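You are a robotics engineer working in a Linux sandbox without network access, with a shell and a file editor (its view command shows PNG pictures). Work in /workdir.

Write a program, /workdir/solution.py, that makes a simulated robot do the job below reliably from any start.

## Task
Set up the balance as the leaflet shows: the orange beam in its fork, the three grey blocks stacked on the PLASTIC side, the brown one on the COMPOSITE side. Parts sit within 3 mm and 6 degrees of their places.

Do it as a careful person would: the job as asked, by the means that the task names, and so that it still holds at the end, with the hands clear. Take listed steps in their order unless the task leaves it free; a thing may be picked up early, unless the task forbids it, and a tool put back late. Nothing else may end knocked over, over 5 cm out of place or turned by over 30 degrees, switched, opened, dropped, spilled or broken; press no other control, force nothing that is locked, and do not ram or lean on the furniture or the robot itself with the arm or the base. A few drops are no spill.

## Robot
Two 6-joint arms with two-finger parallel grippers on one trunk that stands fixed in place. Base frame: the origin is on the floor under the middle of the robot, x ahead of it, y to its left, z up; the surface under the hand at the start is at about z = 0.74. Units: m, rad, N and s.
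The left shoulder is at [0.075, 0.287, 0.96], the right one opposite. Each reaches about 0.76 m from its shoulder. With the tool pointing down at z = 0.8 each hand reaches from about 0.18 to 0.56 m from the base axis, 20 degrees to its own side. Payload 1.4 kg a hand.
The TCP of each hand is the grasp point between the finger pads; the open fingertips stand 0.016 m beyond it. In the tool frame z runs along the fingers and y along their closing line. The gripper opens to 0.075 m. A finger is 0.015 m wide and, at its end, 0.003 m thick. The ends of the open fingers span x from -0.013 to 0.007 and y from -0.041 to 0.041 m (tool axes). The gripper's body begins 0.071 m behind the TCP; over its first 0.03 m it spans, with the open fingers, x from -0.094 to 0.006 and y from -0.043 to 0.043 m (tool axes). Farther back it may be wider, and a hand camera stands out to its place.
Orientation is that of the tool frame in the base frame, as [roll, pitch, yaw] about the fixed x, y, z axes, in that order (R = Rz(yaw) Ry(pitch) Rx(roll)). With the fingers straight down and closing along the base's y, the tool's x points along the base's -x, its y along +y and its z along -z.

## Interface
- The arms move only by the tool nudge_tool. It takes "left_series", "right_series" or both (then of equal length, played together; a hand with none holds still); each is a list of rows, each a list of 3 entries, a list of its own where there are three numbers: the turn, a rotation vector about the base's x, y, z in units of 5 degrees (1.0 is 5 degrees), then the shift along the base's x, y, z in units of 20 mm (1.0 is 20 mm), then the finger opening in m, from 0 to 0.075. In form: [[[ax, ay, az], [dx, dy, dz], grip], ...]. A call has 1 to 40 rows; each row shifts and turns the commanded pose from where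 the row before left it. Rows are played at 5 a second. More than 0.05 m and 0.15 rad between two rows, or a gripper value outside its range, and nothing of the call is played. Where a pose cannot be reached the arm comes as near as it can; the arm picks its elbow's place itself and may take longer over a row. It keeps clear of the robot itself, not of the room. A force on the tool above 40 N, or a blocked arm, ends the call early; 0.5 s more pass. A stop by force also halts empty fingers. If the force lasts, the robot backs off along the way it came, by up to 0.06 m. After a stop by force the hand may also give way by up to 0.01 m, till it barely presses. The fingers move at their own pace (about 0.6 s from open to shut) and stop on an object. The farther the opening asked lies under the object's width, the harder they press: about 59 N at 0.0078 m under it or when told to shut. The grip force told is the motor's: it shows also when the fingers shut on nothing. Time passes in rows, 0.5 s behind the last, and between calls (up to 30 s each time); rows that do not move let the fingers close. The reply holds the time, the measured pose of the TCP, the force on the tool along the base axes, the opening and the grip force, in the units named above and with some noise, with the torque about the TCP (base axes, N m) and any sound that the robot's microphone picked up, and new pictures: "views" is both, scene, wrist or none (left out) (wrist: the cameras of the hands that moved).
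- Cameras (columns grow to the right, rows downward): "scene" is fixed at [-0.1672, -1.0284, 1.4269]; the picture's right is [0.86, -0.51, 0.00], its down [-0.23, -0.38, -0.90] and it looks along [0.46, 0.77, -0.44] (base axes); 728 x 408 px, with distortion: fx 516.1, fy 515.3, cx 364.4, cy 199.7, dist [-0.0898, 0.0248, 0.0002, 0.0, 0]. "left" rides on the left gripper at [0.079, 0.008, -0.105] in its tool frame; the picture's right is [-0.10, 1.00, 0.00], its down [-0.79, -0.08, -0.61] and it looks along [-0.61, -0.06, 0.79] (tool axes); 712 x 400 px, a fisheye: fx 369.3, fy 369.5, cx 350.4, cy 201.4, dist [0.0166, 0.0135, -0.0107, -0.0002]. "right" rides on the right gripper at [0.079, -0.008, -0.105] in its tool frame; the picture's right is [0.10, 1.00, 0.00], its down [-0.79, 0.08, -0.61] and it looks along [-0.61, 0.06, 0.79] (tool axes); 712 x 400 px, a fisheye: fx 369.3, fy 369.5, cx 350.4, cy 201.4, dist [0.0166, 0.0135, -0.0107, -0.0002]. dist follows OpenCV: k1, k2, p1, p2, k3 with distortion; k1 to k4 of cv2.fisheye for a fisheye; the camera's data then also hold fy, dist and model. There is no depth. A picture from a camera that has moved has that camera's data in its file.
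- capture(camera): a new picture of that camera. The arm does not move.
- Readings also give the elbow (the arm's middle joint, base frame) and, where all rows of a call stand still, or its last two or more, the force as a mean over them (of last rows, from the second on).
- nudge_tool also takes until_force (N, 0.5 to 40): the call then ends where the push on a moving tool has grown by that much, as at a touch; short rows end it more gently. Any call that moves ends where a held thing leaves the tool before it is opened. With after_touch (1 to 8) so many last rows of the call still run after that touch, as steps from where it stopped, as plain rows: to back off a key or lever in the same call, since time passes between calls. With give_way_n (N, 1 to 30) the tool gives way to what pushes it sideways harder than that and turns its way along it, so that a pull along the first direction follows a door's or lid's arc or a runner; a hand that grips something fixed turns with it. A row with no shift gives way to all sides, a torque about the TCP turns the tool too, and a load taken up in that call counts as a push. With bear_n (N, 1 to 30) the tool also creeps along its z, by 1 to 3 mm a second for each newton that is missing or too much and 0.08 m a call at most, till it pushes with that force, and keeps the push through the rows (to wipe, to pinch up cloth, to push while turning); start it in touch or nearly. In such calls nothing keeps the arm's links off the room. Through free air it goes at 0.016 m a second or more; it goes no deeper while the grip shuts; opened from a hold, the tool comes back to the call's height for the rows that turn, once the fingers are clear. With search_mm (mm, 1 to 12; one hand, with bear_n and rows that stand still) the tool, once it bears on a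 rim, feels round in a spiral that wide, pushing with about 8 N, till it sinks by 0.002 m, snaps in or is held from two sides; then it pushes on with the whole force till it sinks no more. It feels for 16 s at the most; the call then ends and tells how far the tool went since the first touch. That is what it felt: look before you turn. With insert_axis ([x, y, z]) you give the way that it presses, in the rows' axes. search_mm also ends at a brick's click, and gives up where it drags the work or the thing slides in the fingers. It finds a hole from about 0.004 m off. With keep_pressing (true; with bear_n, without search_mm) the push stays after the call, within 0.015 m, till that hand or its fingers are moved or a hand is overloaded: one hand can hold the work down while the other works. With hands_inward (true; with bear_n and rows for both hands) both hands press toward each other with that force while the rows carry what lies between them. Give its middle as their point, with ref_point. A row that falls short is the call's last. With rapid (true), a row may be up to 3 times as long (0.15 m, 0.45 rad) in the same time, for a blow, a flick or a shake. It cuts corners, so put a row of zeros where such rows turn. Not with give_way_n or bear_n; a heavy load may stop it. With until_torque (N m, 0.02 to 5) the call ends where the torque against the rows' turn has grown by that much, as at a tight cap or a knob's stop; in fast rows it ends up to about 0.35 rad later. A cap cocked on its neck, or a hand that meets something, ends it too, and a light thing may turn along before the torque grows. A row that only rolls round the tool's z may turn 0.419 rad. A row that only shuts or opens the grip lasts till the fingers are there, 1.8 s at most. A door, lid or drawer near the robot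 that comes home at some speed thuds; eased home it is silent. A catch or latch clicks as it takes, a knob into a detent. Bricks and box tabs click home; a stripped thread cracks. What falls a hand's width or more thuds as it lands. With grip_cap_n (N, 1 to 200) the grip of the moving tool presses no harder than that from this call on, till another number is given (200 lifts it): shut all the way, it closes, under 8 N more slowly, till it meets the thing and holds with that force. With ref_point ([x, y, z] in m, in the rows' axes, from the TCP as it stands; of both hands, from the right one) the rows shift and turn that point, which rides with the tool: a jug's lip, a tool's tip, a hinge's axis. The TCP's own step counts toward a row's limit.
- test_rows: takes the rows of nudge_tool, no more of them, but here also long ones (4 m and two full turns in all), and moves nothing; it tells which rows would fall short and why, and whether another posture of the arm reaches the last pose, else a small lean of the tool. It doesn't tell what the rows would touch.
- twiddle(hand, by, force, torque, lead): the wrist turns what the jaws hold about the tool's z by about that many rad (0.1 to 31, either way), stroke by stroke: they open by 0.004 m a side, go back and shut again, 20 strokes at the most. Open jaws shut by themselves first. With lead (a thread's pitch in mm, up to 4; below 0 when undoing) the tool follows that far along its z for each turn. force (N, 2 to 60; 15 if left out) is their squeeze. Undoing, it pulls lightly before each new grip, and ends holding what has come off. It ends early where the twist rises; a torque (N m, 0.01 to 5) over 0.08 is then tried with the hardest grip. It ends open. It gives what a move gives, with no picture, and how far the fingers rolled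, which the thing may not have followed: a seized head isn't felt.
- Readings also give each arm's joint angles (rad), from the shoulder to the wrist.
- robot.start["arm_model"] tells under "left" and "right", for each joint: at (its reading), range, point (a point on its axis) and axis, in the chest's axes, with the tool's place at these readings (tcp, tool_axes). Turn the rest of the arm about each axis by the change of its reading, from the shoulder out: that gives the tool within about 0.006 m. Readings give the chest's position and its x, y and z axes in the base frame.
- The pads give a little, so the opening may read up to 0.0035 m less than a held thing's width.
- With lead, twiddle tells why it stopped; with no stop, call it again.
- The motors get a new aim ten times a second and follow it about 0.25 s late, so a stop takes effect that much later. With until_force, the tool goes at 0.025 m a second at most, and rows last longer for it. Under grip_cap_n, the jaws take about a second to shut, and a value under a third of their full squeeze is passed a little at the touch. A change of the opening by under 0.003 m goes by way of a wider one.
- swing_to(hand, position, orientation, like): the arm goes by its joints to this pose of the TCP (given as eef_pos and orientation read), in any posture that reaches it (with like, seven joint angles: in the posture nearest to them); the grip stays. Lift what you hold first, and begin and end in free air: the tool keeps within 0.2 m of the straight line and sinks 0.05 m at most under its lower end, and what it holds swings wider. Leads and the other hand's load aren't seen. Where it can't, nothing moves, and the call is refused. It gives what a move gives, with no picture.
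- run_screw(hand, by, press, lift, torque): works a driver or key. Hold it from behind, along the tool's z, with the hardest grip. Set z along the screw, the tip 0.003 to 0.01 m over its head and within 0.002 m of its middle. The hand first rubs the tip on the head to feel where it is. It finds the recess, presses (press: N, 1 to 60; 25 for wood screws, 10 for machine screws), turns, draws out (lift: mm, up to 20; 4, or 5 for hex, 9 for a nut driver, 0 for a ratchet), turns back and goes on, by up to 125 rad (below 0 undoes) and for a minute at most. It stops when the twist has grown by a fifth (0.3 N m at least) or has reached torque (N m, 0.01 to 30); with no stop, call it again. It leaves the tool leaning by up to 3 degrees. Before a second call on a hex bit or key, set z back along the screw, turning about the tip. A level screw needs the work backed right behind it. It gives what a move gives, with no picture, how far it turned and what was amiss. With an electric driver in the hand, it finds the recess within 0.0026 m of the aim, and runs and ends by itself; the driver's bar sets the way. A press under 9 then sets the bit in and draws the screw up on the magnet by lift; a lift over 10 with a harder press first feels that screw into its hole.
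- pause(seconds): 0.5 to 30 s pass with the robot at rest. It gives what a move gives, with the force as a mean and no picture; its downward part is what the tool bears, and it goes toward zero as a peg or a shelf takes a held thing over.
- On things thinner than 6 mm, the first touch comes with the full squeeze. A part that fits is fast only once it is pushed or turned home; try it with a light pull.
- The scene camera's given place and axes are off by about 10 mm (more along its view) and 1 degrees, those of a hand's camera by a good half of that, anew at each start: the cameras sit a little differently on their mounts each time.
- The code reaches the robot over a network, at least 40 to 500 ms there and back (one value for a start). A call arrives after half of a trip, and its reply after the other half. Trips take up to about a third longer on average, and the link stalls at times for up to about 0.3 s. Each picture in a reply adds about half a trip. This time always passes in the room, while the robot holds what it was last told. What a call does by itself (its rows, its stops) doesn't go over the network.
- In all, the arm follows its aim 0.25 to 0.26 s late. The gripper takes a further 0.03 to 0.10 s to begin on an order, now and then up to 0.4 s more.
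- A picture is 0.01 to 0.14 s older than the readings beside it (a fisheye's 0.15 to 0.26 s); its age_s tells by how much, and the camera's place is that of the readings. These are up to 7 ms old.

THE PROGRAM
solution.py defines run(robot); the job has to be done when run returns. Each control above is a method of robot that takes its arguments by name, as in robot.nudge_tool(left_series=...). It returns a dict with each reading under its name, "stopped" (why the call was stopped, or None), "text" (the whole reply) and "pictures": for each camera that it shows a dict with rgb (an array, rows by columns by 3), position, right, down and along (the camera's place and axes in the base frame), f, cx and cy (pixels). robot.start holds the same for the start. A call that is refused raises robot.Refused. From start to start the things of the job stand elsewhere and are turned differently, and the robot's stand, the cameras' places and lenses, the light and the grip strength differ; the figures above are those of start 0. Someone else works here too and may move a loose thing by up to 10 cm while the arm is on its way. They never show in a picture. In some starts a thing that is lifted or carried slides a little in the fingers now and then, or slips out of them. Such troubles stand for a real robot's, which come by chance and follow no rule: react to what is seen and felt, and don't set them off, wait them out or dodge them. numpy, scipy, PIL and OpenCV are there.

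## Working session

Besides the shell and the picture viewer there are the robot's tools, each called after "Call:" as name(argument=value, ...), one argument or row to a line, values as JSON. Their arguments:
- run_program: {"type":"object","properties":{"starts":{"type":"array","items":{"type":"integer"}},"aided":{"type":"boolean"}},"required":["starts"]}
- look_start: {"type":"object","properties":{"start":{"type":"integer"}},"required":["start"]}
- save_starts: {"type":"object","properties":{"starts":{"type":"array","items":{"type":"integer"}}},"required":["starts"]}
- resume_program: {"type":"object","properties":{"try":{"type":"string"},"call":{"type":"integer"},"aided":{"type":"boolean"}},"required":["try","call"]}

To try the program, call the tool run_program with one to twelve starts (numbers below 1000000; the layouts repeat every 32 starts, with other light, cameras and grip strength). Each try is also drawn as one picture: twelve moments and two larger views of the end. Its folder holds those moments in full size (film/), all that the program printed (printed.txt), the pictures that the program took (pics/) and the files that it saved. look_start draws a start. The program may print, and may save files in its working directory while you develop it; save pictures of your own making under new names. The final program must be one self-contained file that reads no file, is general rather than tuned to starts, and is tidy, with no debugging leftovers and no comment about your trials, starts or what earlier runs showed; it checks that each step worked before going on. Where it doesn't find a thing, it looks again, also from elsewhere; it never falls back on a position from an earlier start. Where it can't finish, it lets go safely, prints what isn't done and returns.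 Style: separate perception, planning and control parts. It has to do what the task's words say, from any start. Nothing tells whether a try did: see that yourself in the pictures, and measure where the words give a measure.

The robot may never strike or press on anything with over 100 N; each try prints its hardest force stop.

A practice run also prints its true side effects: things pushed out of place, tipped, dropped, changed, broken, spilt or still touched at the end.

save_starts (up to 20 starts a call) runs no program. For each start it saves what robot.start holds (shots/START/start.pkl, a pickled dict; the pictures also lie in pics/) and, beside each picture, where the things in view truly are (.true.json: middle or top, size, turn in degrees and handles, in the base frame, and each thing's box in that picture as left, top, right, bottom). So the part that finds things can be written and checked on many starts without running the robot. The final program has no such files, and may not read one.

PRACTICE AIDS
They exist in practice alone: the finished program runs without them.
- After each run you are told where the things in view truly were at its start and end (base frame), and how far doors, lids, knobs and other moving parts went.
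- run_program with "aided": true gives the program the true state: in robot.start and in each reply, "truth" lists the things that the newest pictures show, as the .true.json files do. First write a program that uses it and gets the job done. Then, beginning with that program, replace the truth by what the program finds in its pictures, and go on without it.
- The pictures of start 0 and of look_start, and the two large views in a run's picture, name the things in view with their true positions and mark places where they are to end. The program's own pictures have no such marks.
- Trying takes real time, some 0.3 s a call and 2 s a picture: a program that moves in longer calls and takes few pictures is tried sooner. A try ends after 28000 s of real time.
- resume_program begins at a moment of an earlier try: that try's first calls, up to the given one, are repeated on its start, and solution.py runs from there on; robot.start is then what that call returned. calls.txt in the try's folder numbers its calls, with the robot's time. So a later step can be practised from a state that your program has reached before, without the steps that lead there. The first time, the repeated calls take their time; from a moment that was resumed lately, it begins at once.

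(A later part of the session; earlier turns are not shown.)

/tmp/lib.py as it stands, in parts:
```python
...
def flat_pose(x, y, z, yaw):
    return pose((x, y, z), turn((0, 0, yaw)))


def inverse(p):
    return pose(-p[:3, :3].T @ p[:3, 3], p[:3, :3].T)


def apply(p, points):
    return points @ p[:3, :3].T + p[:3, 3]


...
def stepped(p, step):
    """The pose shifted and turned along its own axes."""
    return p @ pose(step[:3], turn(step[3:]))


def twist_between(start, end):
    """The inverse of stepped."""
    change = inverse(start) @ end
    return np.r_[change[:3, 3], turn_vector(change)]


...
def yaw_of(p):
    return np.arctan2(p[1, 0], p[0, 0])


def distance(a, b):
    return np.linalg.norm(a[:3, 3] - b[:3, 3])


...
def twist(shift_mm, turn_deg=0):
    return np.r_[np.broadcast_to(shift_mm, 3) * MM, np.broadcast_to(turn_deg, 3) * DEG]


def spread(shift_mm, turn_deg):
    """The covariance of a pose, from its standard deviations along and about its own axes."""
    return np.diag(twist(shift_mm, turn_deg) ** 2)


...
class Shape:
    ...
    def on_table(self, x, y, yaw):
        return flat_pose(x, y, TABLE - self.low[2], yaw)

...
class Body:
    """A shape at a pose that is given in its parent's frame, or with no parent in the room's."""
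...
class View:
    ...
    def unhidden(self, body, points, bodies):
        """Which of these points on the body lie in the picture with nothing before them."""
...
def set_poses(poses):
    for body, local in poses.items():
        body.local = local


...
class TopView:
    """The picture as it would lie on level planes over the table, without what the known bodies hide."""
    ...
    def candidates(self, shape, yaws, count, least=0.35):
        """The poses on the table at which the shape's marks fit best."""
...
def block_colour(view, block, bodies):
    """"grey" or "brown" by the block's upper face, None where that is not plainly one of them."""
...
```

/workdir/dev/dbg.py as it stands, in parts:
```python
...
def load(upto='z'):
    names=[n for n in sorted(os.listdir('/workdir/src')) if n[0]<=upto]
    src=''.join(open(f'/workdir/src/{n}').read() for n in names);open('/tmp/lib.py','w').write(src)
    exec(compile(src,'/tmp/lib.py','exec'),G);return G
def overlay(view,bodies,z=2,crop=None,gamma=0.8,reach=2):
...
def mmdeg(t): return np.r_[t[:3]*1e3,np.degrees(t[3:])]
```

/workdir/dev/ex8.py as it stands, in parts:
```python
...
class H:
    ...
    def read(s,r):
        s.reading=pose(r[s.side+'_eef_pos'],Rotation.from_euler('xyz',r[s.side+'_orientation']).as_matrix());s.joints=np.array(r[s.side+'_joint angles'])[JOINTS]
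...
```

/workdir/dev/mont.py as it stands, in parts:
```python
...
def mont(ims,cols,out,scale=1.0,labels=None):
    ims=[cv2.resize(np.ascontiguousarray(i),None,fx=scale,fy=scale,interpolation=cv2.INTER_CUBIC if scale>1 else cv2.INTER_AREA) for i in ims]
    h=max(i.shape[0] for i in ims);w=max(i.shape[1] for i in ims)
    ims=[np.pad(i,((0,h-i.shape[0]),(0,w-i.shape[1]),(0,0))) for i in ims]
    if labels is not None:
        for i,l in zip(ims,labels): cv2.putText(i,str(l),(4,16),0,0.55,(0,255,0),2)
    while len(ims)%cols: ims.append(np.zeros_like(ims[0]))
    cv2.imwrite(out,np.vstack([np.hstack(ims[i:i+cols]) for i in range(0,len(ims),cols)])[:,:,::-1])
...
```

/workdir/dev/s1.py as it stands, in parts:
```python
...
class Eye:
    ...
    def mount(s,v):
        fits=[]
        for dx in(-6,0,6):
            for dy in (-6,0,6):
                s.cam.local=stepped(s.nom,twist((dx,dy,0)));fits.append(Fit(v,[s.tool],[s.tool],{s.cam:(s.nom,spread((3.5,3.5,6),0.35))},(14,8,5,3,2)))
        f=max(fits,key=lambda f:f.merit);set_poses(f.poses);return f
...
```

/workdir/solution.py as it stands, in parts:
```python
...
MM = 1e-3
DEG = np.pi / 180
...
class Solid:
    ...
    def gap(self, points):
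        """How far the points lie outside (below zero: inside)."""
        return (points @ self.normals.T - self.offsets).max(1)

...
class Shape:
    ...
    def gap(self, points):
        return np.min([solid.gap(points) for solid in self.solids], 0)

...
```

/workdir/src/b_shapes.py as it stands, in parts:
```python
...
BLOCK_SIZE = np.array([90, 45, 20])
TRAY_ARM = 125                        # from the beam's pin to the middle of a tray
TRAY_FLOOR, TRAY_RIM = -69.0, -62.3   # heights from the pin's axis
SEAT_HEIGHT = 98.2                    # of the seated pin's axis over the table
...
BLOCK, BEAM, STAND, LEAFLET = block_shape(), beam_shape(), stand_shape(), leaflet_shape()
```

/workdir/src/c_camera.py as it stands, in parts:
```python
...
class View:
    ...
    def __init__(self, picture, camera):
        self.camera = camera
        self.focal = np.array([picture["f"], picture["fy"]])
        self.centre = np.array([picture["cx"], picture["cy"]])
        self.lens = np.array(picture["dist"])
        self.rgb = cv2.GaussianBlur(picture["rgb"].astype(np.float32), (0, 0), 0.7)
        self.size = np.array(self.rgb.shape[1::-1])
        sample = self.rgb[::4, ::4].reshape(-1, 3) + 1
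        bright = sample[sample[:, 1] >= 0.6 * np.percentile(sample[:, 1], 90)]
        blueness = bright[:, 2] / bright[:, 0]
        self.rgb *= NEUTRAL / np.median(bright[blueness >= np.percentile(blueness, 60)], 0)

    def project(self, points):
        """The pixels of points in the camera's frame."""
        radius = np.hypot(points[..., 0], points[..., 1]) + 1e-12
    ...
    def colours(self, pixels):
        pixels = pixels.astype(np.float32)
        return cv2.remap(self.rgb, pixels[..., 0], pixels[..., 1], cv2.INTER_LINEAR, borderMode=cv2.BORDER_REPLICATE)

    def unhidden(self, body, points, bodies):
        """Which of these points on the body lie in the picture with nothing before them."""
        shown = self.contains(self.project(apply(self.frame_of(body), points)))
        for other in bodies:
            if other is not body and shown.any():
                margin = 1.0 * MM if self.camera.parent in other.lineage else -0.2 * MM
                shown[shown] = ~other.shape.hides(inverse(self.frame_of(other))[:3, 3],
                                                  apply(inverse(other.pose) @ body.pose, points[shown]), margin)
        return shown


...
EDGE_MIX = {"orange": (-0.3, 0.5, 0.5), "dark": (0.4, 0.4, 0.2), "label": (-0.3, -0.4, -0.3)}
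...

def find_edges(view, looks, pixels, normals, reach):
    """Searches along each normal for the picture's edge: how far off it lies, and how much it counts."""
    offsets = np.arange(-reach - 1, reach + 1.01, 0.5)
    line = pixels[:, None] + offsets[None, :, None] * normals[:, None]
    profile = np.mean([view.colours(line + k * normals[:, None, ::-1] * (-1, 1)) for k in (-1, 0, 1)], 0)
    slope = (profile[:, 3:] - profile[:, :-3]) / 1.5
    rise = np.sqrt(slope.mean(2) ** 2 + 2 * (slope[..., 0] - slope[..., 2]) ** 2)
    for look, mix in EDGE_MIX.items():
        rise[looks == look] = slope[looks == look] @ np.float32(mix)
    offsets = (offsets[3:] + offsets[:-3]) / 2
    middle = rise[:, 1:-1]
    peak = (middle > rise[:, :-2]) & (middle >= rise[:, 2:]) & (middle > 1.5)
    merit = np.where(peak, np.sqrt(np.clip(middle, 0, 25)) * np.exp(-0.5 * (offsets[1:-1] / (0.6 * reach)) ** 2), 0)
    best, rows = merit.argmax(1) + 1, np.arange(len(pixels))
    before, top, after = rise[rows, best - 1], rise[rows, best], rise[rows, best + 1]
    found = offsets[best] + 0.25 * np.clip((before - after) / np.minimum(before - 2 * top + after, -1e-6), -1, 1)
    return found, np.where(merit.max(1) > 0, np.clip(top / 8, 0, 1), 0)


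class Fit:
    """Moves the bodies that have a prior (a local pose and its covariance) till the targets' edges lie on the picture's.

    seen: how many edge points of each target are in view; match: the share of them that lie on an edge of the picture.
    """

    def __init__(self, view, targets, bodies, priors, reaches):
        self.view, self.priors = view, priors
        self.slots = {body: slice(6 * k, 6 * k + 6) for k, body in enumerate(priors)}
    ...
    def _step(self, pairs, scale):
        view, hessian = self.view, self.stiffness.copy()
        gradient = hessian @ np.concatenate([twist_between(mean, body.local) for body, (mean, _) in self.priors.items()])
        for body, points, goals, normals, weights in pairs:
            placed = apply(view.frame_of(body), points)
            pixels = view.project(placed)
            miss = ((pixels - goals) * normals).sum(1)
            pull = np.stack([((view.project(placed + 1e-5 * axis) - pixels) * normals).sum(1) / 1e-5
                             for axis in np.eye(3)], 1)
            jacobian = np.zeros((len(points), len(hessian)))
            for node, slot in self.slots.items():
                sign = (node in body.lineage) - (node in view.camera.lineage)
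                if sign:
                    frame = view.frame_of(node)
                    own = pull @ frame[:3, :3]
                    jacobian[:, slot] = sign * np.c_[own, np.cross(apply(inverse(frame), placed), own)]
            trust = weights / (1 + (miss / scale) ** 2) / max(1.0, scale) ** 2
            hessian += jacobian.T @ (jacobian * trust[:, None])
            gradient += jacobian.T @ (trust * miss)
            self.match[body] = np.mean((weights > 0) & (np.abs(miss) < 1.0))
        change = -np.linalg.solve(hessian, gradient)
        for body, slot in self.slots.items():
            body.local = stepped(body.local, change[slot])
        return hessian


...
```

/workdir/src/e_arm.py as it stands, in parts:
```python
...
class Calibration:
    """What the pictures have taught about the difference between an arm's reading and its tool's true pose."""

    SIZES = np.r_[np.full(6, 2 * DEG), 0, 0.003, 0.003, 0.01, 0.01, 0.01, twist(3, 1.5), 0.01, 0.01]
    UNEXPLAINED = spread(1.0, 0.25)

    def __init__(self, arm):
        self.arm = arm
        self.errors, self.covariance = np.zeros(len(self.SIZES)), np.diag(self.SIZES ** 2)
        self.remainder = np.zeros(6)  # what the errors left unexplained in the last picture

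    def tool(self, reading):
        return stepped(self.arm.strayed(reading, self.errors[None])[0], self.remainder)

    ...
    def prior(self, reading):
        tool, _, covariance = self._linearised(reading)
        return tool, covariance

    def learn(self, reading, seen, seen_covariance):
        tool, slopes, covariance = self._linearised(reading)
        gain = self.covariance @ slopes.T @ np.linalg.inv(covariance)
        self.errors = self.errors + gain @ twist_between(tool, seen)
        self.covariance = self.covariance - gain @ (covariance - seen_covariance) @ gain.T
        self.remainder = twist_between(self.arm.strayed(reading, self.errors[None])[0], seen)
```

```bash
cd /workdir && paste /tmp/o1 /tmp/o2 | tr -d '[](),' | tr -s ' '
```

```text
0 0 446 0.96 406 0.93 7.7 8.72 -88.1 1.1	20 0 395 0.67 332 0.69 22.63 -44.58 -82.8 1.1
0 1 580 0.96 553 0.89 6.11 5.58 -88.5 1.1	20 1 568 0.93 536 0.87 21.09 1.23 -88.6 0.8
0 2 498 0.96 470 0.9 4.85 2.36 -88.5 1.1	20 2 545 0.93 524 0.84 11.87 -3.04 -89.1 0.8
0 3 447 0.99 425 0.88 5.87 1.67 -88.5 1.1	20 3 526 0.92 509 0.84 10.53 -3.22 -89.1 0.9
0 4 528 0.97 496 0.9 -11.08 10.44 -88.2 1.1	20 4 206 0.99 187 1.0 19.83 -16.51 -92.8 1.0
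0 5 393 0.96 394 0.85 -11.54 3.36 -88.4 1.0	20 5 576 0.97 550 0.89 24.62 -14.71 -93.3 1.1
0 6 568 0.96 535 0.9 -10.87 8.86 -87.9 1.1	20 6 281 0.99 254 0.91 15.27 -19.13 -93.9 0.8
0 7 570 0.97 537 0.91 -9.14 7.53 -88.0 1.1	20 7 311 0.99 295 0.92 15.45 -13.48 -93.6 0.8
3 0 570 0.98 541 0.91 -12.87 4.16 -90.7 1.1	21 0 429 0.59 365 0.58 -5.92 -52.15 -83.7 0.8
3 1 541 0.89 521 0.79 -29.15 0.22 -92.0 1.0	21 1 576 0.9 547 0.86 12.47 -4.32 -90.7 1.0
3 2 576 0.97 543 0.92 -10. -6.94 -91.2 1.1	21 2 500 0.98 490 0.73 7.12 -2.25 -90.0 1.1
3 3 583 0.98 555 0.93 -9.57 -8.19 -91.3 1.1	21 3 518 0.96 488 0.88 7.03 -1.14 -89.7 1.1
3 4 520 0.96 489 0.89 4.33 -3.54 -90.6 1.1	21 4 427 0.98 365 0.97 29.28 -13.24 -93.6 0.9
3 5 570 0.97 541 0.91 4.71 -3.21 -90.4 1.1	21 5 567 0.89 534 0.83 31.34 -11.79 -93.5 1.0
3 6 573 0.97 552 0.89 5.94 -2.06 -90.5 1.1	21 6 572 0.96 549 0.89 19.13 -9.08 -93.2 0.9
3 7 582 0.95 564 0.87 6.14 -1.8 -90.6 1.0	21 7 558 0.97 538 0.89 16.66 -8.11 -93.1 0.9
8 0 544 0.95 511 0.89 3.94 0.63 -89.2 1.0	23 0 225 0.99 219 0.95 -5.81 -7.75 -91.4 0.9
8 1 571 0.95 542 0.89 3.25 1.47 -89.2 1.1	23 1 556 0.95 537 0.88 -3.66 -1.81 -90.4 1.1
8 2 580 0.98 558 0.91 1.34 -4.81 -89.7 1.0	23 2 244 0.99 227 0.93 -2.66 -14.14 -91.6 1.0
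8 3 582 0.97 565 0.9 0.27 -5.81 -89.8 1.0	23 3 307 0.99 270 0.96 -1.14 -14.47 -91.6 0.9
8 4 566 0.97 533 0.91 18.86 3.65 -91.2 1.0	23 4 515 0.95 480 0.88 18.61 -16.77 -92.2 1.0
8 5 544 0.95 521 0.87 21.37 1.8 -91.5 1.0	23 5 564 0.94 531 0.88 18.31 -17.28 -92.2 1.1
8 6 576 0.98 544 0.92 8.91 1.92 -90.9 1.0	23 6 577 0.97 551 0.9 13.99 -3.96 -91.8 1.1
8 7 578 0.97 550 0.9 8.05 1.52 -90.9 1.0	23 7 578 0.96 552 0.9 14.07 -4.13 -91.9 1.0
10 0 225 1.0 192 1.0 7.39 -0.54 -89.7 1.0	25 0 447 0.96 393 0.93 14.28 -2.65 -89.5 0.9
10 1 581 0.98 558 0.91 7.59 -2.06 -89.7 1.0	25 1 576 0.97 548 0.91 15.28 -4.36 -89.7 1.0
10 2 288 1.0 267 0.91 6.07 2.52 -89.6 1.0	25 2 538 0.96 523 0.87 10.93 11.04 -88.7 1.0
10 3 289 0.99 281 0.91 7.68 2.42 -89.5 1.1	25 3 489 0.94 466 0.84 11.28 12.74 -88.5 1.1
10 4 452 0.97 391 0.96 30.32 -18.84 -93.7 1.1	25 4 285 0.99 246 0.95 10.85 -1.91 -91.0 0.9
10 5 566 0.97 533 0.91 34.46 -19.29 -93.8 1.0	25 5 576 0.96 548 0.9 13.24 -7.52 -91.6 1.2
10 6 572 0.98 550 0.91 21.82 -12.73 -93.4 1.1	25 6 519 0.98 501 0.89 5.69 3.9 -90.6 1.1
10 7 562 0.98 543 0.91 18.07 -11.08 -93.2 1.2	25 7 507 0.96 487 0.87 4.46 4.31 -90.6 1.2
13 0 566 0.97 533 0.91 4.62 -5.93 -90.1 1.2	28 0 551 0.96 520 0.9 -20.97 -19.41 -93.6 1.3
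13 1 568 0.97 538 0.91 5.51 -4.02 -90.0 1.2	28 1 524 0.95 492 0.88 -19.27 -12.87 -93.1 1.2
13 2 591 0.97 569 0.9 2.76 -2.41 -90.2 1.2	28 2 588 0.98 564 0.91 -12.19 -16.22 -93.6 1.2
13 3 580 0.97 563 0.89 3.67 -1.75 -90.1 1.1	28 3 582 0.98 563 0.91 -10.32 -14.39 -93.6 1.1
13 4 566 0.96 533 0.9 19.13 -0.92 -91.6 1.2	28 4 484 0.98 436 0.94 -0.74 4.32 -89.6 1.1
13 5 581 0.94 556 0.87 22.72 1.68 -91.7 1.1	28 5 566 0.97 534 0.91 -0.73 -0.98 -90.0 1.1
13 6 577 0.97 546 0.91 15.43 -4.84 -92.0 1.3	28 6 583 0.97 560 0.9 -0.19 6.54 -89.4 1.1
13 7 580 0.97 550 0.9 15.52 -5.09 -92.0 1.3	28 7 580 0.97 559 0.89 -0.91 7.05 -89.3 1.1
17 0 227 0.95 194 0.95 6.93 5.9 -89.1 1.2	31 0 547 0.98 517 0.91 2.99 -8.44 -90.8 1.2
17 1 579 0.93 558 0.86 6.34 6.06 -88.7 1.4	31 1 564 0.96 531 0.91 3.11 -8.43 -90.8 1.2
17 2 251 0.99 239 0.89 1.94 -7.06 -89.5 1.1	31 2 586 0.98 564 0.91 2.16 -3.76 -90.5 1.3
17 3 278 0.99 265 0.92 2.9 -5.26 -89.9 1.1	31 3 588 0.97 568 0.91 1.95 -4.28 -90.6 1.4
17 4 465 0.64 411 0.64 29.66 37.83 -97.3 1.2	31 4 330 1.0 292 0.96 16.02 -11.52 -92.7 1.4
17 5 566 0.97 533 0.91 19.2 -17.58 -93.1 1.2	31 5 577 0.97 549 0.9 18.17 -11.83 -92.9 1.4
17 6 536 0.51 569 0.51 33.69 34.96 79.8 1.2	31 6 477 0.98 447 0.91 9.4 -5.34 -92.5 1.2
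17 7 577 0.62 551 0.51 12.19 35.57 -94.2 1.2	31 7 517 0.98 483 0.93 7.06 -5.57 -92.5 1.2
```

View /tmp/a.png

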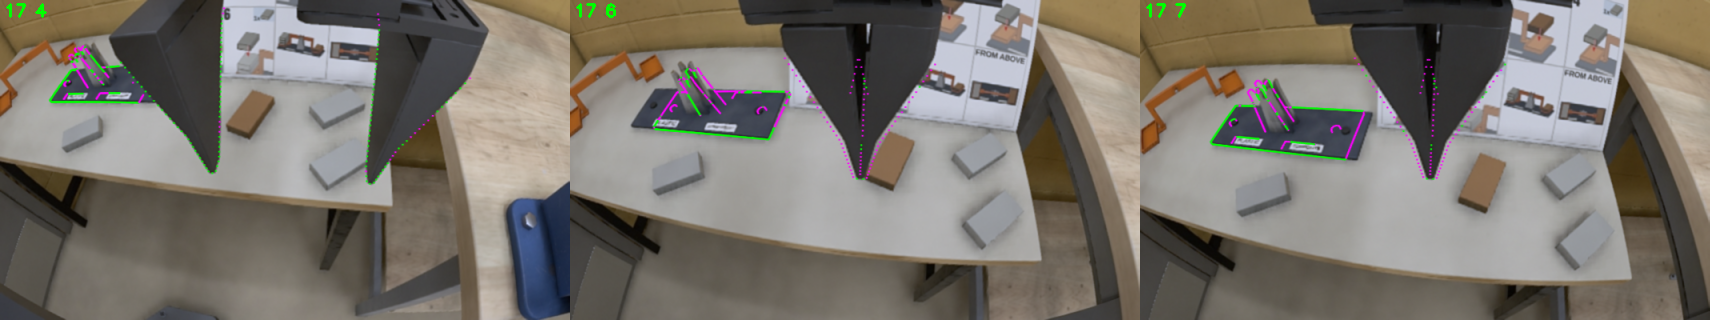

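```bash
cd /workdir && cat > src/f_scene.py <<'E'


# ======================================================================================================================
# Perception: the state of the job, kept up to date from picture to picture
# ======================================================================================================================

SHAPES = {"stand": STAND, "leaflet": LEAFLET, "beam": BEAM, "brown": BLOCK, "grey": BLOCK}
WANTED = {"stand": 1, "leaflet": 1, "beam": 1, "brown": 1, "grey": 3}
WIDE, NARROW = (16, 10, 6, 4, 3, 2), (3, 2, 2)  # how far (px) edges are sought in the rounds of a fit
SURE, FAIR = 0.78, 0.58                         # shares of matched edge points


def seat(tilt=0.0):
    """The beam's place in the stand's frame; a tilt (degrees) above zero lowers the COMPOSITE tray."""
    return stepped(np.eye(4), twist((0, 0, SEAT_HEIGHT), (0, tilt, 0)))


def tray_place(end, level=0):
    """A block's place in the beam's frame, on the tray at this end (1 or -1) with so many blocks under it."""
    return flat_pose(end * TRAY_ARM * MM, 0, (TRAY_FLOOR + BLOCK_SIZE[2] * (level + 0.5)) * MM, np.pi / 2)


def best_fit(view, target, bodies, priors, starts):
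    """Fits the target from each of its starting poses and keeps the best."""
    before, fits = {body: body.local for body in priors}, []
    for start in starts:
        set_poses({**before, target: start})
        fits.append(Fit(view, [target], bodies, priors, WIDE))
        if fits[-1].match[target] > 0.9 and target.shape is not STAND:
            break
    best = max(fits, key=lambda fit: fit.merit)
    set_poses(best.poses)
    return best


class Scene:
    """The things found so far. Each one's parent is what bears it: the stand, the beam, a hand, or None for the table."""

    def __init__(self):
        self.things = []

    def named(self, name):
        return [thing for thing in self.things if thing.name == name]

    def one(self, name):
        return next(iter(self.named(name)), None)

    def missing(self):
        return [name for name, count in WANTED.items() if len(self.named(name)) < count]

    def forget(self, lost):
        self.things = [thing for thing in self.things if lost not in thing.lineage]

    def observe(self, hand):
        """Takes a picture with this hand's camera; returns the things that it confirms."""
        view = hand.picture()
        if not hand.calibration.begun and not self._anchor(view, hand):
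            return []
        seen = self._track(view, hand)
        if "stand" in self.missing() and self._anchor(view, hand):
            seen = self._track(view, hand)
        return seen + self._discover(view, hand)

    def _prior(self, thing):
        if thing.parent is None:
            return thing.shape.on_table(*thing.local[:2, 3], yaw_of(thing.local)), spread((8, 8, 0.1), (0.05, 0.05, 6))
        if thing.parent.shape is STAND:
            return seat(), spread((0.7, 2.5, 0.5), (0.5, 4, 2.5))
        if thing.parent.shape is BEAM:
            return thing.local, spread(3, 3)
        return thing.local, spread(5, 6)

    def _anchor(self, view, hand):
        """Finds the stand, by which the hands' true poses are told."""
        for place in TopView(view, [hand.tool]).candidates(STAND, np.arange(0, 180, 10) * DEG, 1, 0.15):
            stand, unfitted = Body(STAND, place, name="stand"), hand.tool.local
            priors = {hand.tool: hand.calibration.prior(hand.reading), stand: (place, spread((30, 30, 0.1), (0.05, 0.05, 360)))}
            starts = [stepped(place, twist((x, 0, 0), (0, 0, yaw))) for x in (0, -25, 25) for yaw in (0, 179.9)]
            fit = best_fit(view, stand, [stand, hand.tool], priors, starts)
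            if fit.match[stand] > 0.85 and fit.seen[stand] > 350:
                known = self.one("stand")
                if known:
                    hand.tool.local = known.pose @ inverse(stand.pose) @ hand.tool.local
                else:
                    self.things.insert(0, stand)
                return True
            hand.tool.local = unfitted
        return False

    def _track(self, view, hand):
        """Refits the things in view and the hand's pose; forgets loose things that are plainly gone."""
        bodies = self.things + [hand.tool]
        before = {body: body.local for body in bodies}
        priors = {thing: self._prior(thing) for thing in self.things if thing.shape not in (STAND, LEAFLET)}
        priors[hand.tool] = hand.calibration.prior(hand.reading)

        def fit_together(targets, reaches):
            return Fit(view, targets, bodies, {body: prior for body, prior in priors.items()
                                               if body in targets or body is hand.tool}, reaches)

        targets = [thing for thing in self.things if thing.shape is not LEAFLET and self._shown(view, thing, bodies) > 0.15]
        first = fit_together(targets, WIDE)
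        for thing in sorted(targets, key=lambda thing: len(thing.lineage)):
            match = first.match[thing]
            if match < SURE and thing in priors:
                mean, covariance = priors[thing]
                steps = [way * row for row in np.sqrt(covariance) if row.max() > 2 * MM for way in (1, -1)]
                starts = [thing.local, mean] + [stepped(mean, step) for step in steps]
                match = best_fit(view, thing, bodies, {thing: priors[thing]}, starts).match[thing]
            if match < FAIR:
                thing.local = before[thing]
                targets.remove(thing)
                if thing.parent is None and self._shown(view, thing, bodies) > 0.6:
                    self.forget(thing)
        bodies = self.things + [hand.tool]
        hand.tool.local = hand.tool.local if targets else before[hand.tool]
        last = fit_together(targets, NARROW)
        hand.calibration.learn(hand.reading, hand.tool.local, last.covariance[hand.tool])
        self.last = last
        return targets

    @staticmethod
    def _shown(view, thing, bodies):
        """The share of the thing that the picture should show, 0 if it is far away."""
        if distance(view.camera.pose, thing.pose) > 0.6:
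            return 0.0
        return view.unhidden(thing, thing.shape.points[::5], bodies).mean()

    def _discover(self, view, hand):
        """Searches the table for the things that are missing."""
        found = []
        for shape, yaws, count in ((LEAFLET, np.arange(-110, -69, 4), 2), (BEAM, np.arange(0, 180, 6), 2),
                                   (BLOCK, np.arange(0, 180, 6), 10)):
            names = [name for name in self.missing() if SHAPES[name] is shape]
            if not names:
                continue
            for place in TopView(view, self.things + [hand.tool]).candidates(shape, yaws * DEG, count):
                thing = Body(shape, place)
                bodies = self.things + [hand.tool, thing]
                fit = Fit(view, [thing], bodies, {thing: self._prior(thing)}, WIDE[1:])
                thing.name = block_colour(view, thing, bodies) if shape is BLOCK else names[0]
                self.trace(thing, fit, self._shown(view, thing, bodies))
                if (fit.match[thing] > SURE and self._shown(view, thing, bodies) > 0.6 and thing.name in self.missing()
                        and all(other.shape.gap(apply(inverse(other.pose) @ thing.pose, shape.points)).min() > -2 * MM
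                                for other in self.things)):
                    self.things.append(thing)
                    found.append(thing)
        return found
E
python - <<'E'
s=open('/workdir/src/e_arm.py').read()
s=s.replace("SIZES = np.r_[np.full(6, 2 * DEG), 0, 0.003, 0.003, 0.01, 0.01, 0.01, twist(3, 1.5), 0.01, 0.01]","SIZES = np.r_[np.array([3, 2, 2, 2, 2, 2]) * DEG, 0, 0.003, 0.003, 0.01, 0.01, 0.01, twist(3, 1.5), 0.02, 0.02]")
s=s.replace("""        self.remainder = np.zeros(6)  # what the errors left unexplained in the last picture
""","""        self.remainder = np.zeros(6)  # what the errors left unexplained in the last picture
        self.begun = False
""")
s+="        self.begun = True\n"
open('/workdir/src/e_arm.py','w').write(s)
E
cat > dev/s3.py <<'E'
from s1 import *
class H(Eye):
    def picture(s):
        s.v=s.view(s.l);return s.v
    calibration=property(lambda s:s.cal)
TR=[]
Scene.trace=lambda s,t,f,sh:TR.append(f'{t.name}:{f.match[t]:.2f}/{sh:.1f}')
def build(s,n=99,verbose=False):
    L,st,th=pickle.load(open(f'runs/011_start{s}/ex8.pkl','rb'))
    E={k:H(st,k) for k in('left','right')}
    for k,e in E.items(): e.mount(e.view([l for l in L if l['side']==k][0]))
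    sc=Scene();out=[]
    for i,l in enumerate(L[:n]):
        e=E[l['side']];e.l=l;t=time.time();TR.clear();e.view(l);pred=e.tool.local;had=list(sc.things)
        seen=sc.observe(e)
        if verbose: print(s,i,l['side'][0],mmdeg(twist_between(pred,e.tool.local)).round(1),' '.join(f'{x.name[:2]}{sc.last.match[x]:.2f}' for x in seen if x in sc.last.match),'|',' '.join(TR),'LOST' if set(had)-set(sc.things) else '',round(time.time()-t,1))
        out.append((e.v,e,e.tool.local,e.tool.shape))
    return sc,th,out,E
if __name__=='__main__':
  for s in eval(sys.argv[1]):
    sc,th,out,E=build(s,verbose=len(sys.argv)>2)
    S=[x for x in th if 'stand' in x['name']][0];W=STAND.on_table(*S['centre'][:2],-np.pi/2)@inverse(sc.one('stand').pose)
    print(s,'missing',sc.missing(),[(t.name[:2],round(min(np.linalg.norm((W@t.pose)[:2,3]-x['centre'][:2]) for x in th)*1e3)) for t in sc.things])
    for e in E.values(): print('    ',(e.cal.errors/np.maximum(e.cal.SIZES,1e-9)).round(1))
E
python dev/s3.py "(0,17)" v
```

```text
0 0 l [ 9.  10.1  4.9  3.5 -1.5 -1. ] st0.93 | leaflet:0.57/0.0 leaflet:0.43/0.0 beam:0.97/0.9 beam:0.97/0.6 grey:0.81/1.0 grey:0.86/1.0 grey:0.87/0.0 grey:0.43/0.0 None:0.70/1.0 None:0.29/1.0 None:0.49/0.0 None:0.13/1.0 grey:0.42/0.0 brown:0.62/0.0  5.1
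0 1 l [ 0.8  0.  -3.8 -0.   0.3 -0.1] st0.89 be0.98 gr0.84 gr0.71 | leaflet:0.38/0.0 leaflet:0.56/0.0 None:0.52/0.0 grey:0.45/0.0 grey:0.49/0.0 None:0.45/0.0 grey:0.54/0.0 None:0.52/0.0 grey:0.41/0.0 None:0.49/0.0 None:0.28/0.0 grey:0.47/0.0  3.9
0 2 l [-2.2  0.2 -0.9 -1.   0.6 -0.4] st0.90 be0.98 gr0.76 gr0.70 | leaflet:0.47/0.0 leaflet:0.58/0.0 brown:0.72/0.0 grey:0.73/0.0 grey:0.52/0.0 None:0.33/0.0 grey:0.51/0.0 grey:0.30/0.0 grey:0.58/0.0 brown:0.41/0.0 None:0.61/0.0 grey:0.30/0.0  3.9
0 3 l [-0.7 -0.7  0.1 -0.1 -0.1 -0. ] st0.88 be0.97 gr0.66 gr0.80 | leaflet:0.55/0.0 leaflet:0.43/0.0 brown:0.71/0.0 grey:0.70/1.0 grey:0.51/0.0 None:0.26/0.0 grey:0.55/0.0 grey:0.38/0.0 grey:0.31/0.0 grey:0.51/0.0 grey:0.49/0.0 grey:0.40/0.0  3.9
0 4 r [-7.7  5.8 -9.   1.5 -0.2  0.5] gr0.97 | leaflet:0.78/0.5 leaflet:0.78/0.4 brown:0.94/1.0 grey:0.97/1.0 None:0.40/0.0 grey:0.41/0.0 None:0.33/0.0 grey:0.46/0.0 brown:0.46/0.0 brown:0.48/0.0 brown:0.74/0.8 grey:0.59/1.0  4.2
0 5 r [-4.   2.3  1.2 -0.1  0.5 -0.1] gr0.96 br0.97 gr0.94 | leaflet:0.75/0.0 leaflet:0.41/0.5  1.5
0 6 r [-2.2  2.6 -0.8  0.6  0.1 -0.5] st0.88 gr0.98 gr0.96 br0.93 gr0.95 | leaflet:0.64/0.6 leaflet:0.60/0.6  1.6
0 7 r [ 0.1  1.2  1.  -0.2 -0.1 -0.1] st0.89 gr0.98 gr0.89 br1.00 gr0.89 | leaflet:0.62/0.7 leaflet:0.50/0.6  1.5
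0 8 l [-1.4  1.9  1.5 -0.5  0.4  0.3] st0.83 br0.70 | leaflet:0.36/0.8 leaflet:0.41/0.8 grey:0.57/0.9 grey:0.46/0.0 grey:0.32/1.0 grey:0.35/1.0 grey:0.23/1.0 None:0.43/1.0 brown:0.31/0.0 grey:0.37/1.0 None:0.13/1.0 grey:0.24/1.0 LOST 3.8
0 9 l [-2.1  0.9  0.9 -0.3  0.6  0.4] st0.83 gr0.72 br0.78 | leaflet:0.38/0.5 leaflet:0.72/0.0 grey:0.85/1.0 None:0.44/0.0 grey:0.63/0.0 grey:0.33/1.0 None:0.42/0.0 None:0.50/0.0 None:0.52/0.0 grey:0.35/1.0 None:0.41/0.0 grey:0.39/0.0  3.8
0 10 l [ 0.4  0.4 -1.2  0.4 -0.2 -0.3] br0.83 gr0.94 | leaflet:0.26/0.5 leaflet:0.34/0.7  1.5
0 11 l [ 0.7 -1.8  0.1  0.4  0.  -0. ] st0.85 be0.89 | leaflet:0.49/0.3 leaflet:0.40/0.6  2.1
0 12 r [-0.5 -0.1 -0.2 -0.  -0.   0. ] st0.89 gr0.98 gr0.91 br1.00 gr0.92 | leaflet:0.50/0.6 leaflet:0.40/0.6  1.7
0 missing ['leaflet'] [('st', 0), ('be', 144), ('gr', 148), ('gr', 186), ('br', 227), ('gr', 146)]
     [-1.1 -0.1 -0.2  0.4 -1.4 -0.7  0.   0.4  0.3  0.5  0.2 -0.   0.1  0.7 -0.1 -0.  -0.7  0.5 -0.2  0. ]
     [ 0.3  0.  -1.   0.8  0.6  0.3  0.   0.4 -0.3 -0.   0.   0.  -0.1  0.1 -0.7  0.4  0.1  0.2  0.7  0.4]
17 0 l [ 0.  0.  0. -0. -0.  0.]  |   1.1
17 1 l [ 0.  0.  0. -0. -0.  0.]  | leaflet:0.20/0.8 leaflet:0.12/0.9 beam:0.79/0.3 beam:0.77/0.3 grey:0.58/1.0 None:0.42/1.0 None:0.13/1.0 grey:0.46/0.0 None:0.07/1.0 None:0.12/1.0 grey:0.58/0.0 brown:0.81/0.0 None:0.53/0.0 None:0.14/1.0  6.6
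17 2 l [ 3.6  9.   0.3 -0.   1.9 -1. ] st0.90 | leaflet:0.69/0.0 leaflet:0.70/0.0 beam:0.96/0.9 beam:0.96/0.6 grey:0.83/1.0 brown:0.89/0.0 grey:0.62/0.0 None:0.39/0.0 grey:0.38/0.0 grey:0.59/0.0 None:0.25/1.0 None:0.11/1.0 None:0.05/1.0 None:0.46/0.0  5.1
17 3 l [-1.3 -2.   0.6 -0.4 -0.2 -0.1] st0.92 be0.97 gr0.78 | leaflet:0.68/0.0 leaflet:0.67/0.0 brown:0.89/0.0 grey:0.68/0.0 None:0.28/0.0 grey:0.47/0.0 grey:0.47/0.0 None:0.19/1.0 grey:0.39/0.0 grey:0.46/0.0 grey:0.40/0.0 grey:0.35/0.0  3.5
17 4 r [ 0.  0.  0.  0.  0. -0.]  | leaflet:0.26/0.8 leaflet:0.25/0.8 brown:0.63/1.0 None:0.50/0.0 grey:0.33/1.0 grey:0.39/1.0 grey:0.67/0.0 None:0.51/1.0 brown:0.63/1.0 grey:0.33/1.0 None:0.52/0.0 grey:0.52/0.0  4.3
17 5 r [ 0.  0.  0.  0. -0. -0.]  | leaflet:0.66/0.0 leaflet:0.31/0.9 brown:0.75/1.0 grey:0.81/1.0 None:0.61/0.0 None:0.17/1.0 grey:0.25/1.0 grey:0.20/0.8 grey:0.52/0.0 brown:0.70/1.0 grey:0.29/1.0 None:0.49/1.0  3.1
17 6 r [ 3.1 -1.9 -5.2  3.3  1.2 -1.4] gr0.71 | leaflet:0.51/0.8 leaflet:0.56/0.8 grey:0.72/1.0 grey:0.78/1.0 grey:0.46/1.0 None:0.41/1.0 grey:0.56/1.0 grey:0.49/0.0 grey:0.56/0.0 brown:0.38/1.0 grey:0.26/1.0 None:0.48/0.0 LOST 3.5
17 7 r [-14.1   1.5   4.3   0.1   3.9  -1.2] st0.90 gr0.65 gr0.91 | leaflet:0.54/0.7 leaflet:0.77/0.4 brown:1.00/1.0 grey:0.97/1.0 None:0.33/1.0 grey:0.49/1.0 brown:0.42/1.0 grey:0.54/1.0 None:0.38/1.0 grey:0.47/1.0 None:0.22/1.0 None:0.42/1.0  3.5
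17 8 l [-0.5  2.6  0.1 -0.1  0.2  0.2] st0.82 be0.98 br0.81 gr0.79 | leaflet:0.40/0.0 leaflet:0.51/0.0  1.6
17 9 l [-0.6 -2.4 -0.3  0.2  0.   0.2] st0.88 be0.99 gr1.00 | leaflet:0.24/0.0 leaflet:0.36/0.0  1.7
17 10 l [ 0.4  2.3  0.4 -0.3  0.2 -0.3] st0.87 be0.99 br1.00 gr1.00 | leaflet:0.31/0.0 leaflet:0.22/0.0  1.7
17 11 r [-0.  -0.2 -0.6  0.2 -0.2  0. ]  | leaflet:0.37/0.7 leaflet:0.54/0.8 None:0.30/1.0 None:0.52/1.0 None:0.46/1.0 brown:0.66/0.6 grey:0.55/1.0 None:0.22/1.0 grey:0.34/1.0 grey:0.18/1.0 None:0.59/0.0 grey:0.52/1.0 LOST 2.9
17 missing ['leaflet', 'grey'] [('st', 0), ('be', 54), ('gr', 243), ('br', 54), ('gr', 149)]
     [-0.6 -0.2  0.4  0.7  0.  -0.3  0.   0.3  0.2  0.2 -0.  -0.   0.3 -0.1 -0.1  0.1 -0.1  0.2  0.2 -0.2]
     [ 0.4  0.  -0.1  1.5  0.7 -0.3  0.   0.2 -0.   0.1 -0.   0.  -0.2  0.  -0.6  1.   1.5 -0.3  1.2 -0. ]
```

```bash
cd /workdir && python - <<'E'
s=open('src/f_scene.py').read()
a=s.index('def best_fit');b=s.index('class Scene')
s=s[:a]+'''def best_fit(view, target, bodies, priors, starts):
    """Fits the target from each of these local poses, which stands in for its prior's mean, and keeps the best."""
    before, fits = {body: body.local for body in priors}, []
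    for start in starts:
        set_poses({**before, target: start})
        fits.append(Fit(view, [target], bodies, {**priors, target: (start, priors[target][1])}, WIDE))
    best = max(fits, key=lambda fit: fit.merit)
    set_poses(best.poses)
    return best


'''+s[b:]
s=s.replace("(0.05, 0.05, 360)","(0.05, 0.05, 10)").replace("179.9","180")
s=s.replace('''        if distance(view.camera.pose, thing.pose) > 0.6:''','''        if distance(view.camera.pose, thing.pose) > (0.6 if thing.shape is BLOCK else 0.85):''')
open('src/f_scene.py','w').write(s)
E
cat > /tmp/v.py <<'E'
import sys;sys.path.insert(0,'dev')
from s3 import *
ims=[]
for s,n in((0,4),(17,10),(21,4)):
    sc,th,out,E=build(s,n,True)
    v,e,_,_=out[-1]
    for t in sc.things:
        if t.shape is BLOCK and sc._shown(v,t,sc.things)>.5: ims.append(overlay(v,sc.things+[e.tool],4,crop=t)[:420,:520])
mont(ims,4,'/tmp/a.png')
E
python /tmp/v.py | cut -c1-150
```

```text
0 0 l [ 8.3 10.6  6.1  3.6 -1.7 -0.7] st0.96 | leaflet:0.57/0.0 leaflet:0.46/0.0 beam:0.96/0.9 beam:0.96/0.6 grey:0.85/1.0 grey:0.79/1.0 grey:0.88/0.0
0 1 l [ 0.9 -0.2 -4.5 -0.1  0.4 -0.1] st0.95 be0.98 gr0.70 gr0.79 | leaflet:0.42/0.0 leaflet:0.58/0.0 None:0.53/0.0 grey:0.44/0.0 grey:0.51/0.0 None:0
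0 2 l [-2.1  0.  -1.2 -1.1  0.6 -0.4] st0.96 be0.98 gr0.70 gr0.77 | leaflet:0.47/0.7 leaflet:0.39/0.7 brown:0.73/0.0 grey:0.73/0.0 grey:0.48/0.0 None:
0 3 l [-0.6 -0.7  0.2 -0.1 -0.1 -0. ] st0.99 be0.97 gr0.80 gr0.66 | leaflet:0.55/0.8 leaflet:0.42/0.8 brown:0.73/0.0 grey:0.71/1.0 grey:0.51/0.0 grey:
17 0 l [ 0.  0.  0. -0. -0.  0.]  |   1.1
17 1 l [ 4.2  3.1  4.7  1.9  1.1 -0.6] st0.93 | leaflet:0.34/0.7 leaflet:0.61/0.0 beam:0.90/0.3 beam:0.89/0.3 grey:0.80/1.0 None:0.51/1.0 None:0.17/1.
17 2 l [-1.2  4.5 -2.8 -1.1  0.1 -0.3] st0.99 gr0.83 | leaflet:0.68/0.6 leaflet:0.54/0.5 beam:0.96/0.9 beam:0.96/0.6 brown:0.88/0.0 grey:0.62/0.0 None
17 3 l [-1.1 -2.5 -0.2 -0.2 -0.1 -0.1] st0.99 gr0.78 be0.97 | leaflet:0.67/0.6 leaflet:0.70/0.6 brown:0.90/0.0 grey:0.67/0.0 grey:0.47/0.0 None:0.30/0
17 4 r [-14.7   5.9   3.    0.    5.2  -2.8] st0.98 | leaflet:0.28/0.8 leaflet:0.23/0.8 brown:0.89/1.0 grey:0.37/1.0 None:0.64/1.0 grey:0.80/1.0 grey:
17 5 r [ 2.2  3.  -9.7  0.2  0.3  0.1] st0.98 br0.94 gr0.99 | leaflet:0.84/0.4 leaflet:0.72/0.0 grey:0.85/1.0 grey:0.23/1.0 grey:0.39/0.0 None:0.15/1.
17 6 r [-4.6 -3.8  0.2  1.4  0.3  0.4] st0.97 gr0.97 be0.97 br1.00 gr0.91 gr0.96 | leaflet:0.28/0.8 leaflet:0.80/0.4  1.5
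17 7 r [-0.5  0.5  0.8  0.  -0.2 -0.1] st0.97 gr0.97 be0.98 br1.00 gr0.91 gr0.93 | leaflet:0.52/0.7 leaflet:0.77/0.4  1.8
17 8 l [-1.4  2.2 -2.2 -0.2  0.2  0. ] st0.94 gr0.79 be0.98 br0.82 | leaflet:0.40/0.7 leaflet:0.50/0.8  1.7
17 9 l [-0.4 -1.9 -0.5  0.2 -0.   0.2] st0.97 gr1.00 be0.99 | leaflet:0.25/0.8 leaflet:0.27/0.0  1.4
21 0 l [ 0.  0.  0.  0.  0. -0.]  |   0.9
21 1 l [ 0.7 -6.2 -7.  -4.2 -2.4  0.1] st0.89 | leaflet:0.49/0.9 leaflet:0.46/0.6 beam:0.98/0.5 beam:0.98/0.5 grey:0.87/0.0 grey:0.74/1.0 None:0.62/1.
21 2 l [-8.   2.8  4.3  0.4 -0.7  0.2] st0.98 | leaflet:0.56/0.5 leaflet:0.69/0.5 beam:0.97/0.9 beam:0.96/0.5 brown:0.89/0.0 grey:0.85/1.0 grey:0.97/1
21 3 l [-0.6 -0.8  0.9  0.   0.   0.1] st0.89 be0.96 gr0.83 gr0.92 | leaflet:0.56/0.0 leaflet:0.47/0.0 brown:0.85/1.0 grey:0.60/0.0 None:0.42/0.0 grey
```

View /tmp/a.png

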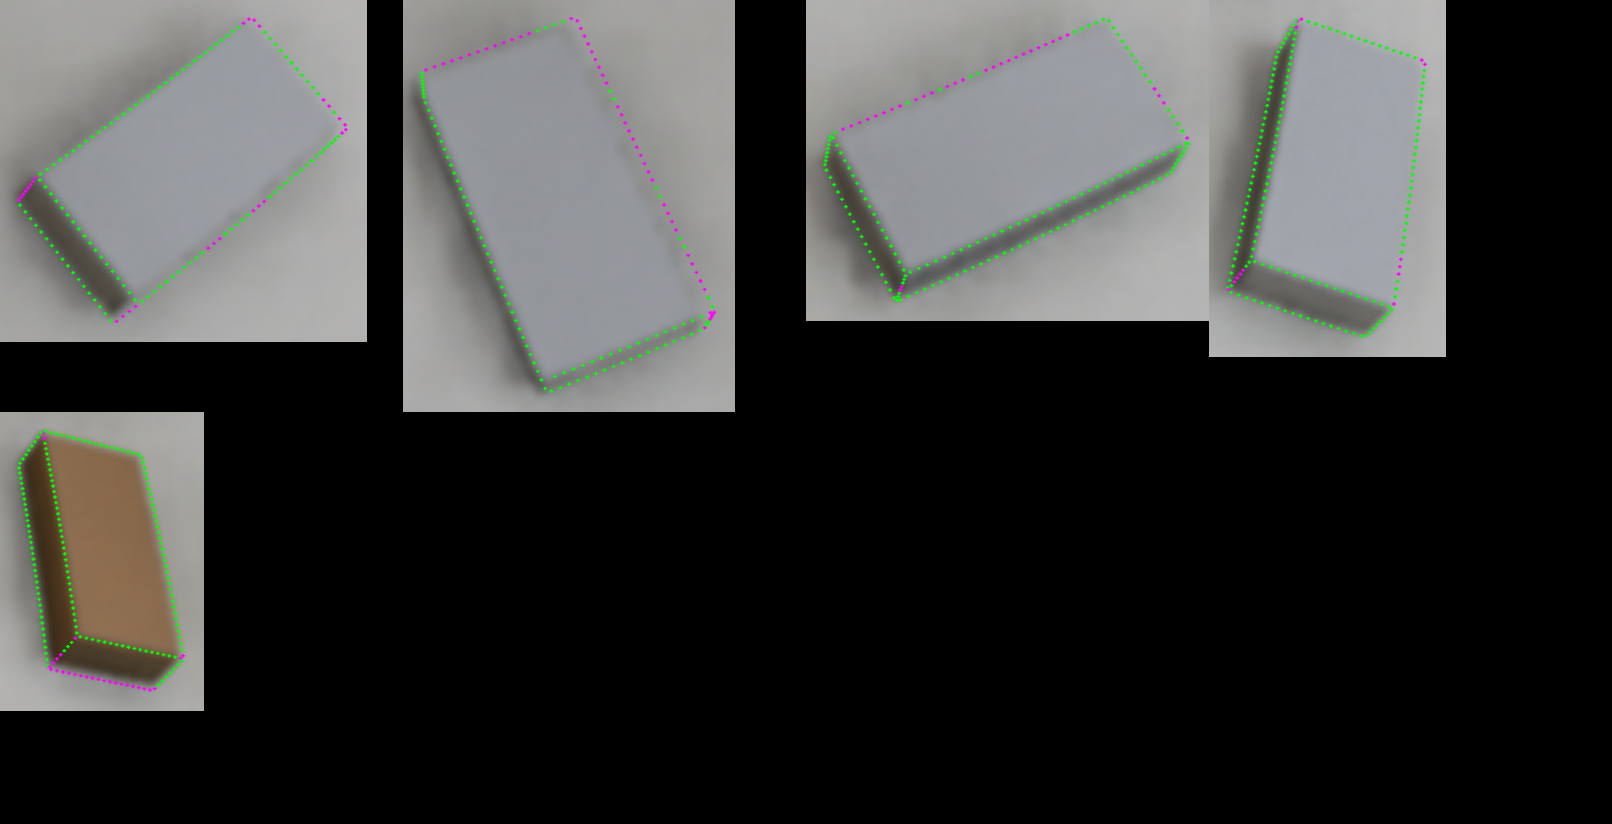

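```bash
cd /workdir && python - <<'E'
s=open('src/c_camera.py').read()
a=s.index('def find_edges');b=s.index('class Fit')
s=s[:a]+'''def find_edges(view, looks, pixels, normals, reach):
    """Searches along each normal for the picture's edge: how far off it lies, and how much it counts."""
    offsets, slope, rise = view.slopes(pixels, normals, reach)
    for look, mix in EDGE_MIX.items():
        rise[looks == look] = slope[looks == look] @ np.float32(mix)
    middle = rise[:, 1:-1]
    peak = (middle > rise[:, :-2]) & (middle >= rise[:, 2:]) & (middle > view.faintest)
    merit = np.where(peak, np.sqrt(np.clip(middle, 0, 25)) * np.exp(-0.5 * (offsets[1:-1] / (0.6 * reach)) ** 2), 0)
    best, rows = merit.argmax(1) + 1, np.arange(len(pixels))
    before, top, after = rise[rows, best - 1], rise[rows, best], rise[rows, best + 1]
    found = offsets[best] + 0.25 * np.clip((before - after) / np.minimum(before - 2 * top + after, -1e-6), -1, 1)
    return found, np.where(merit.max(1) > 0, np.clip(top / 8, 0, 1), 0)


'''+s[b:]
s=s.replace('''    def unhidden(''','''    def slopes(self, pixels, normals, reach):
        """How the colours change along each normal: the offsets (px), the change of each channel, and its size."""
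        offsets = np.arange(-reach - 1, reach + 1.01, 0.5)
        line = pixels[:, None] + offsets[None, :, None] * normals[:, None]
        profile = np.mean([self.colours(line + k * normals[:, None, ::-1] * (-1, 1)) for k in (-3, -1.5, 0, 1.5, 3)], 0)
        slope = (profile[:, 3:] - profile[:, :-3]) / 1.5
        return (offsets[3:] + offsets[:-3]) / 2, slope, np.hypot(slope.mean(2), 1.5 * (slope[..., 0] - slope[..., 2]))

    def unhidden(''')
s=s.replace('''bright[blueness >= np.percentile(blueness, 60)], 0)
''','''bright[blueness >= np.percentile(blueness, 60)], 0)
        spots = np.random.default_rng(0).uniform(0, self.size, (500, 2))
        self.faintest = max(0.7, 3.5 * np.percentile(self.slopes(spots, np.tile((1.0, 0.0), (500, 1)), 2)[2], 35))
''')
s=s.replace("np.mean((weights > 0) & (np.abs(miss) < 1.0))","np.mean((weights > 0) & (np.abs(miss) < 0.8 + 0.3 * MM * np.linalg.norm(pull, axis=1)))")
open('src/c_camera.py','w').write(s)
E
cat > /tmp/v.py <<'E'
import sys;sys.path.insert(0,'dev')
from s3 import *
ims=[]
for s,n in((0,8),(3,7),(21,7),(8,4),(13,7),(28,4)):
    sc,th,out,E=build(s,n,s==0)
    v,e,_,_=out[-1];print(s,[round(float(o[0].faintest),1) for o in out])
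    S=[x for x in th if 'stand' in x['name']][0];W=STAND.on_table(*S['centre'][:2],-np.pi/2)@inverse(sc.one('stand').pose)
    T=[x for x in th if 'leaf' in x['name']][0]
    b=Body(LEAFLET,inverse(W)@LEAFLET.on_table(T['centre'][0]-0.0965,T['centre'][1],T['yaw']*DEG))
    ims.append(overlay(v,[b,e.tool],1))
mont(ims,2,'/tmp/a.png',1.2)
E
python /tmp/v.py | cut -c1-220
```

```text
0 0 l [ 5.8  1.8  6.5  3.6 -1.7  0.3] st0.96 | leaflet:0.59/0.0 leaflet:0.48/0.0 beam:0.98/0.9 beam:0.98/0.6 grey:0.82/1.0 grey:0.80/1.0 grey:0.81/0.0 grey:0.42/0.0 None:0.28/1.0 None:0.68/1.0 None:0.14/1.0 None:0.54/0.0
0 1 l [ 0.8 -0.7 -5.3 -0.1  0.4 -0.2] st0.96 be0.97 gr0.72 gr0.86 | leaflet:0.74/0.0 leaflet:0.50/0.0 None:0.53/0.0 grey:0.48/0.0 grey:0.53/0.0 None:0.43/0.0 grey:0.51/0.0 None:0.48/0.0 None:0.55/0.0 grey:0.45/0.0 None:0
0 2 l [-2.3 -0.4 -1.1 -1.   0.6 -0.4] st0.95 be0.98 gr0.69 gr0.78 | leaflet:0.57/0.7 leaflet:0.50/0.7 brown:0.74/0.0 grey:0.73/0.0 None:0.33/0.0 grey:0.34/0.0 grey:0.58/0.0 grey:0.75/0.0 brown:0.49/0.0 grey:0.56/0.0 None
0 3 l [-0.6 -0.6  0.2 -0.1 -0.1 -0. ] st0.99 be0.98 gr0.85 gr0.67 | leaflet:0.42/0.8 leaflet:0.55/0.8 brown:0.61/0.0 grey:0.75/1.0 grey:0.55/0.0 None:0.32/0.0 grey:0.59/0.0 grey:0.39/0.0 grey:0.28/0.0 grey:0.56/0.0 grey:
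0 4 r [-5.8 -3.7 -5.5  1.5 -0.   0.7] st0.96 gr0.95 | leaflet:0.83/0.5 leaflet:0.51/0.4 brown:0.95/1.0 grey:0.90/1.0 grey:0.74/0.0 None:0.34/0.0 grey:0.49/0.0 None:0.48/0.0 grey:0.47/0.0 brown:0.46/0.0 brown:0.51/0.0 bro
0 5 r [-1.7  2.1 -2.3  0.   0.2  0.1] st0.96 gr0.96 br0.94 gr0.97 | leaflet:0.77/0.0 leaflet:0.46/0.5  1.5
0 6 r [0.6 2.7 0.8 0.4 0.2 0.2] st0.95 be0.99 gr0.98 gr0.96 br1.00 gr0.96 | leaflet:0.63/0.6 leaflet:0.69/0.6  1.8
0 7 r [-0.2  0.8  1.2 -0.1 -0.2 -0.1] st0.94 be0.99 gr0.88 gr0.98 br1.00 gr0.88 | leaflet:0.59/0.7 leaflet:0.60/0.6  1.8
0 [1.2, 1.1, 1.3, 1.3, 1.3, 1.5, 1.2, 1.3]
3 [1.1, 1.0, 1.1, 1.2, 1.1, 1.2, 0.9]
21 [1.3, 1.3, 1.4, 1.4, 1.3, 1.4, 1.2]
8 [1.1, 1.0, 1.2, 1.1]
13 [1.3, 1.2, 1.4, 1.3, 1.4, 1.3, 1.0]
28 [1.2, 1.1, 1.2, 1.3]
```

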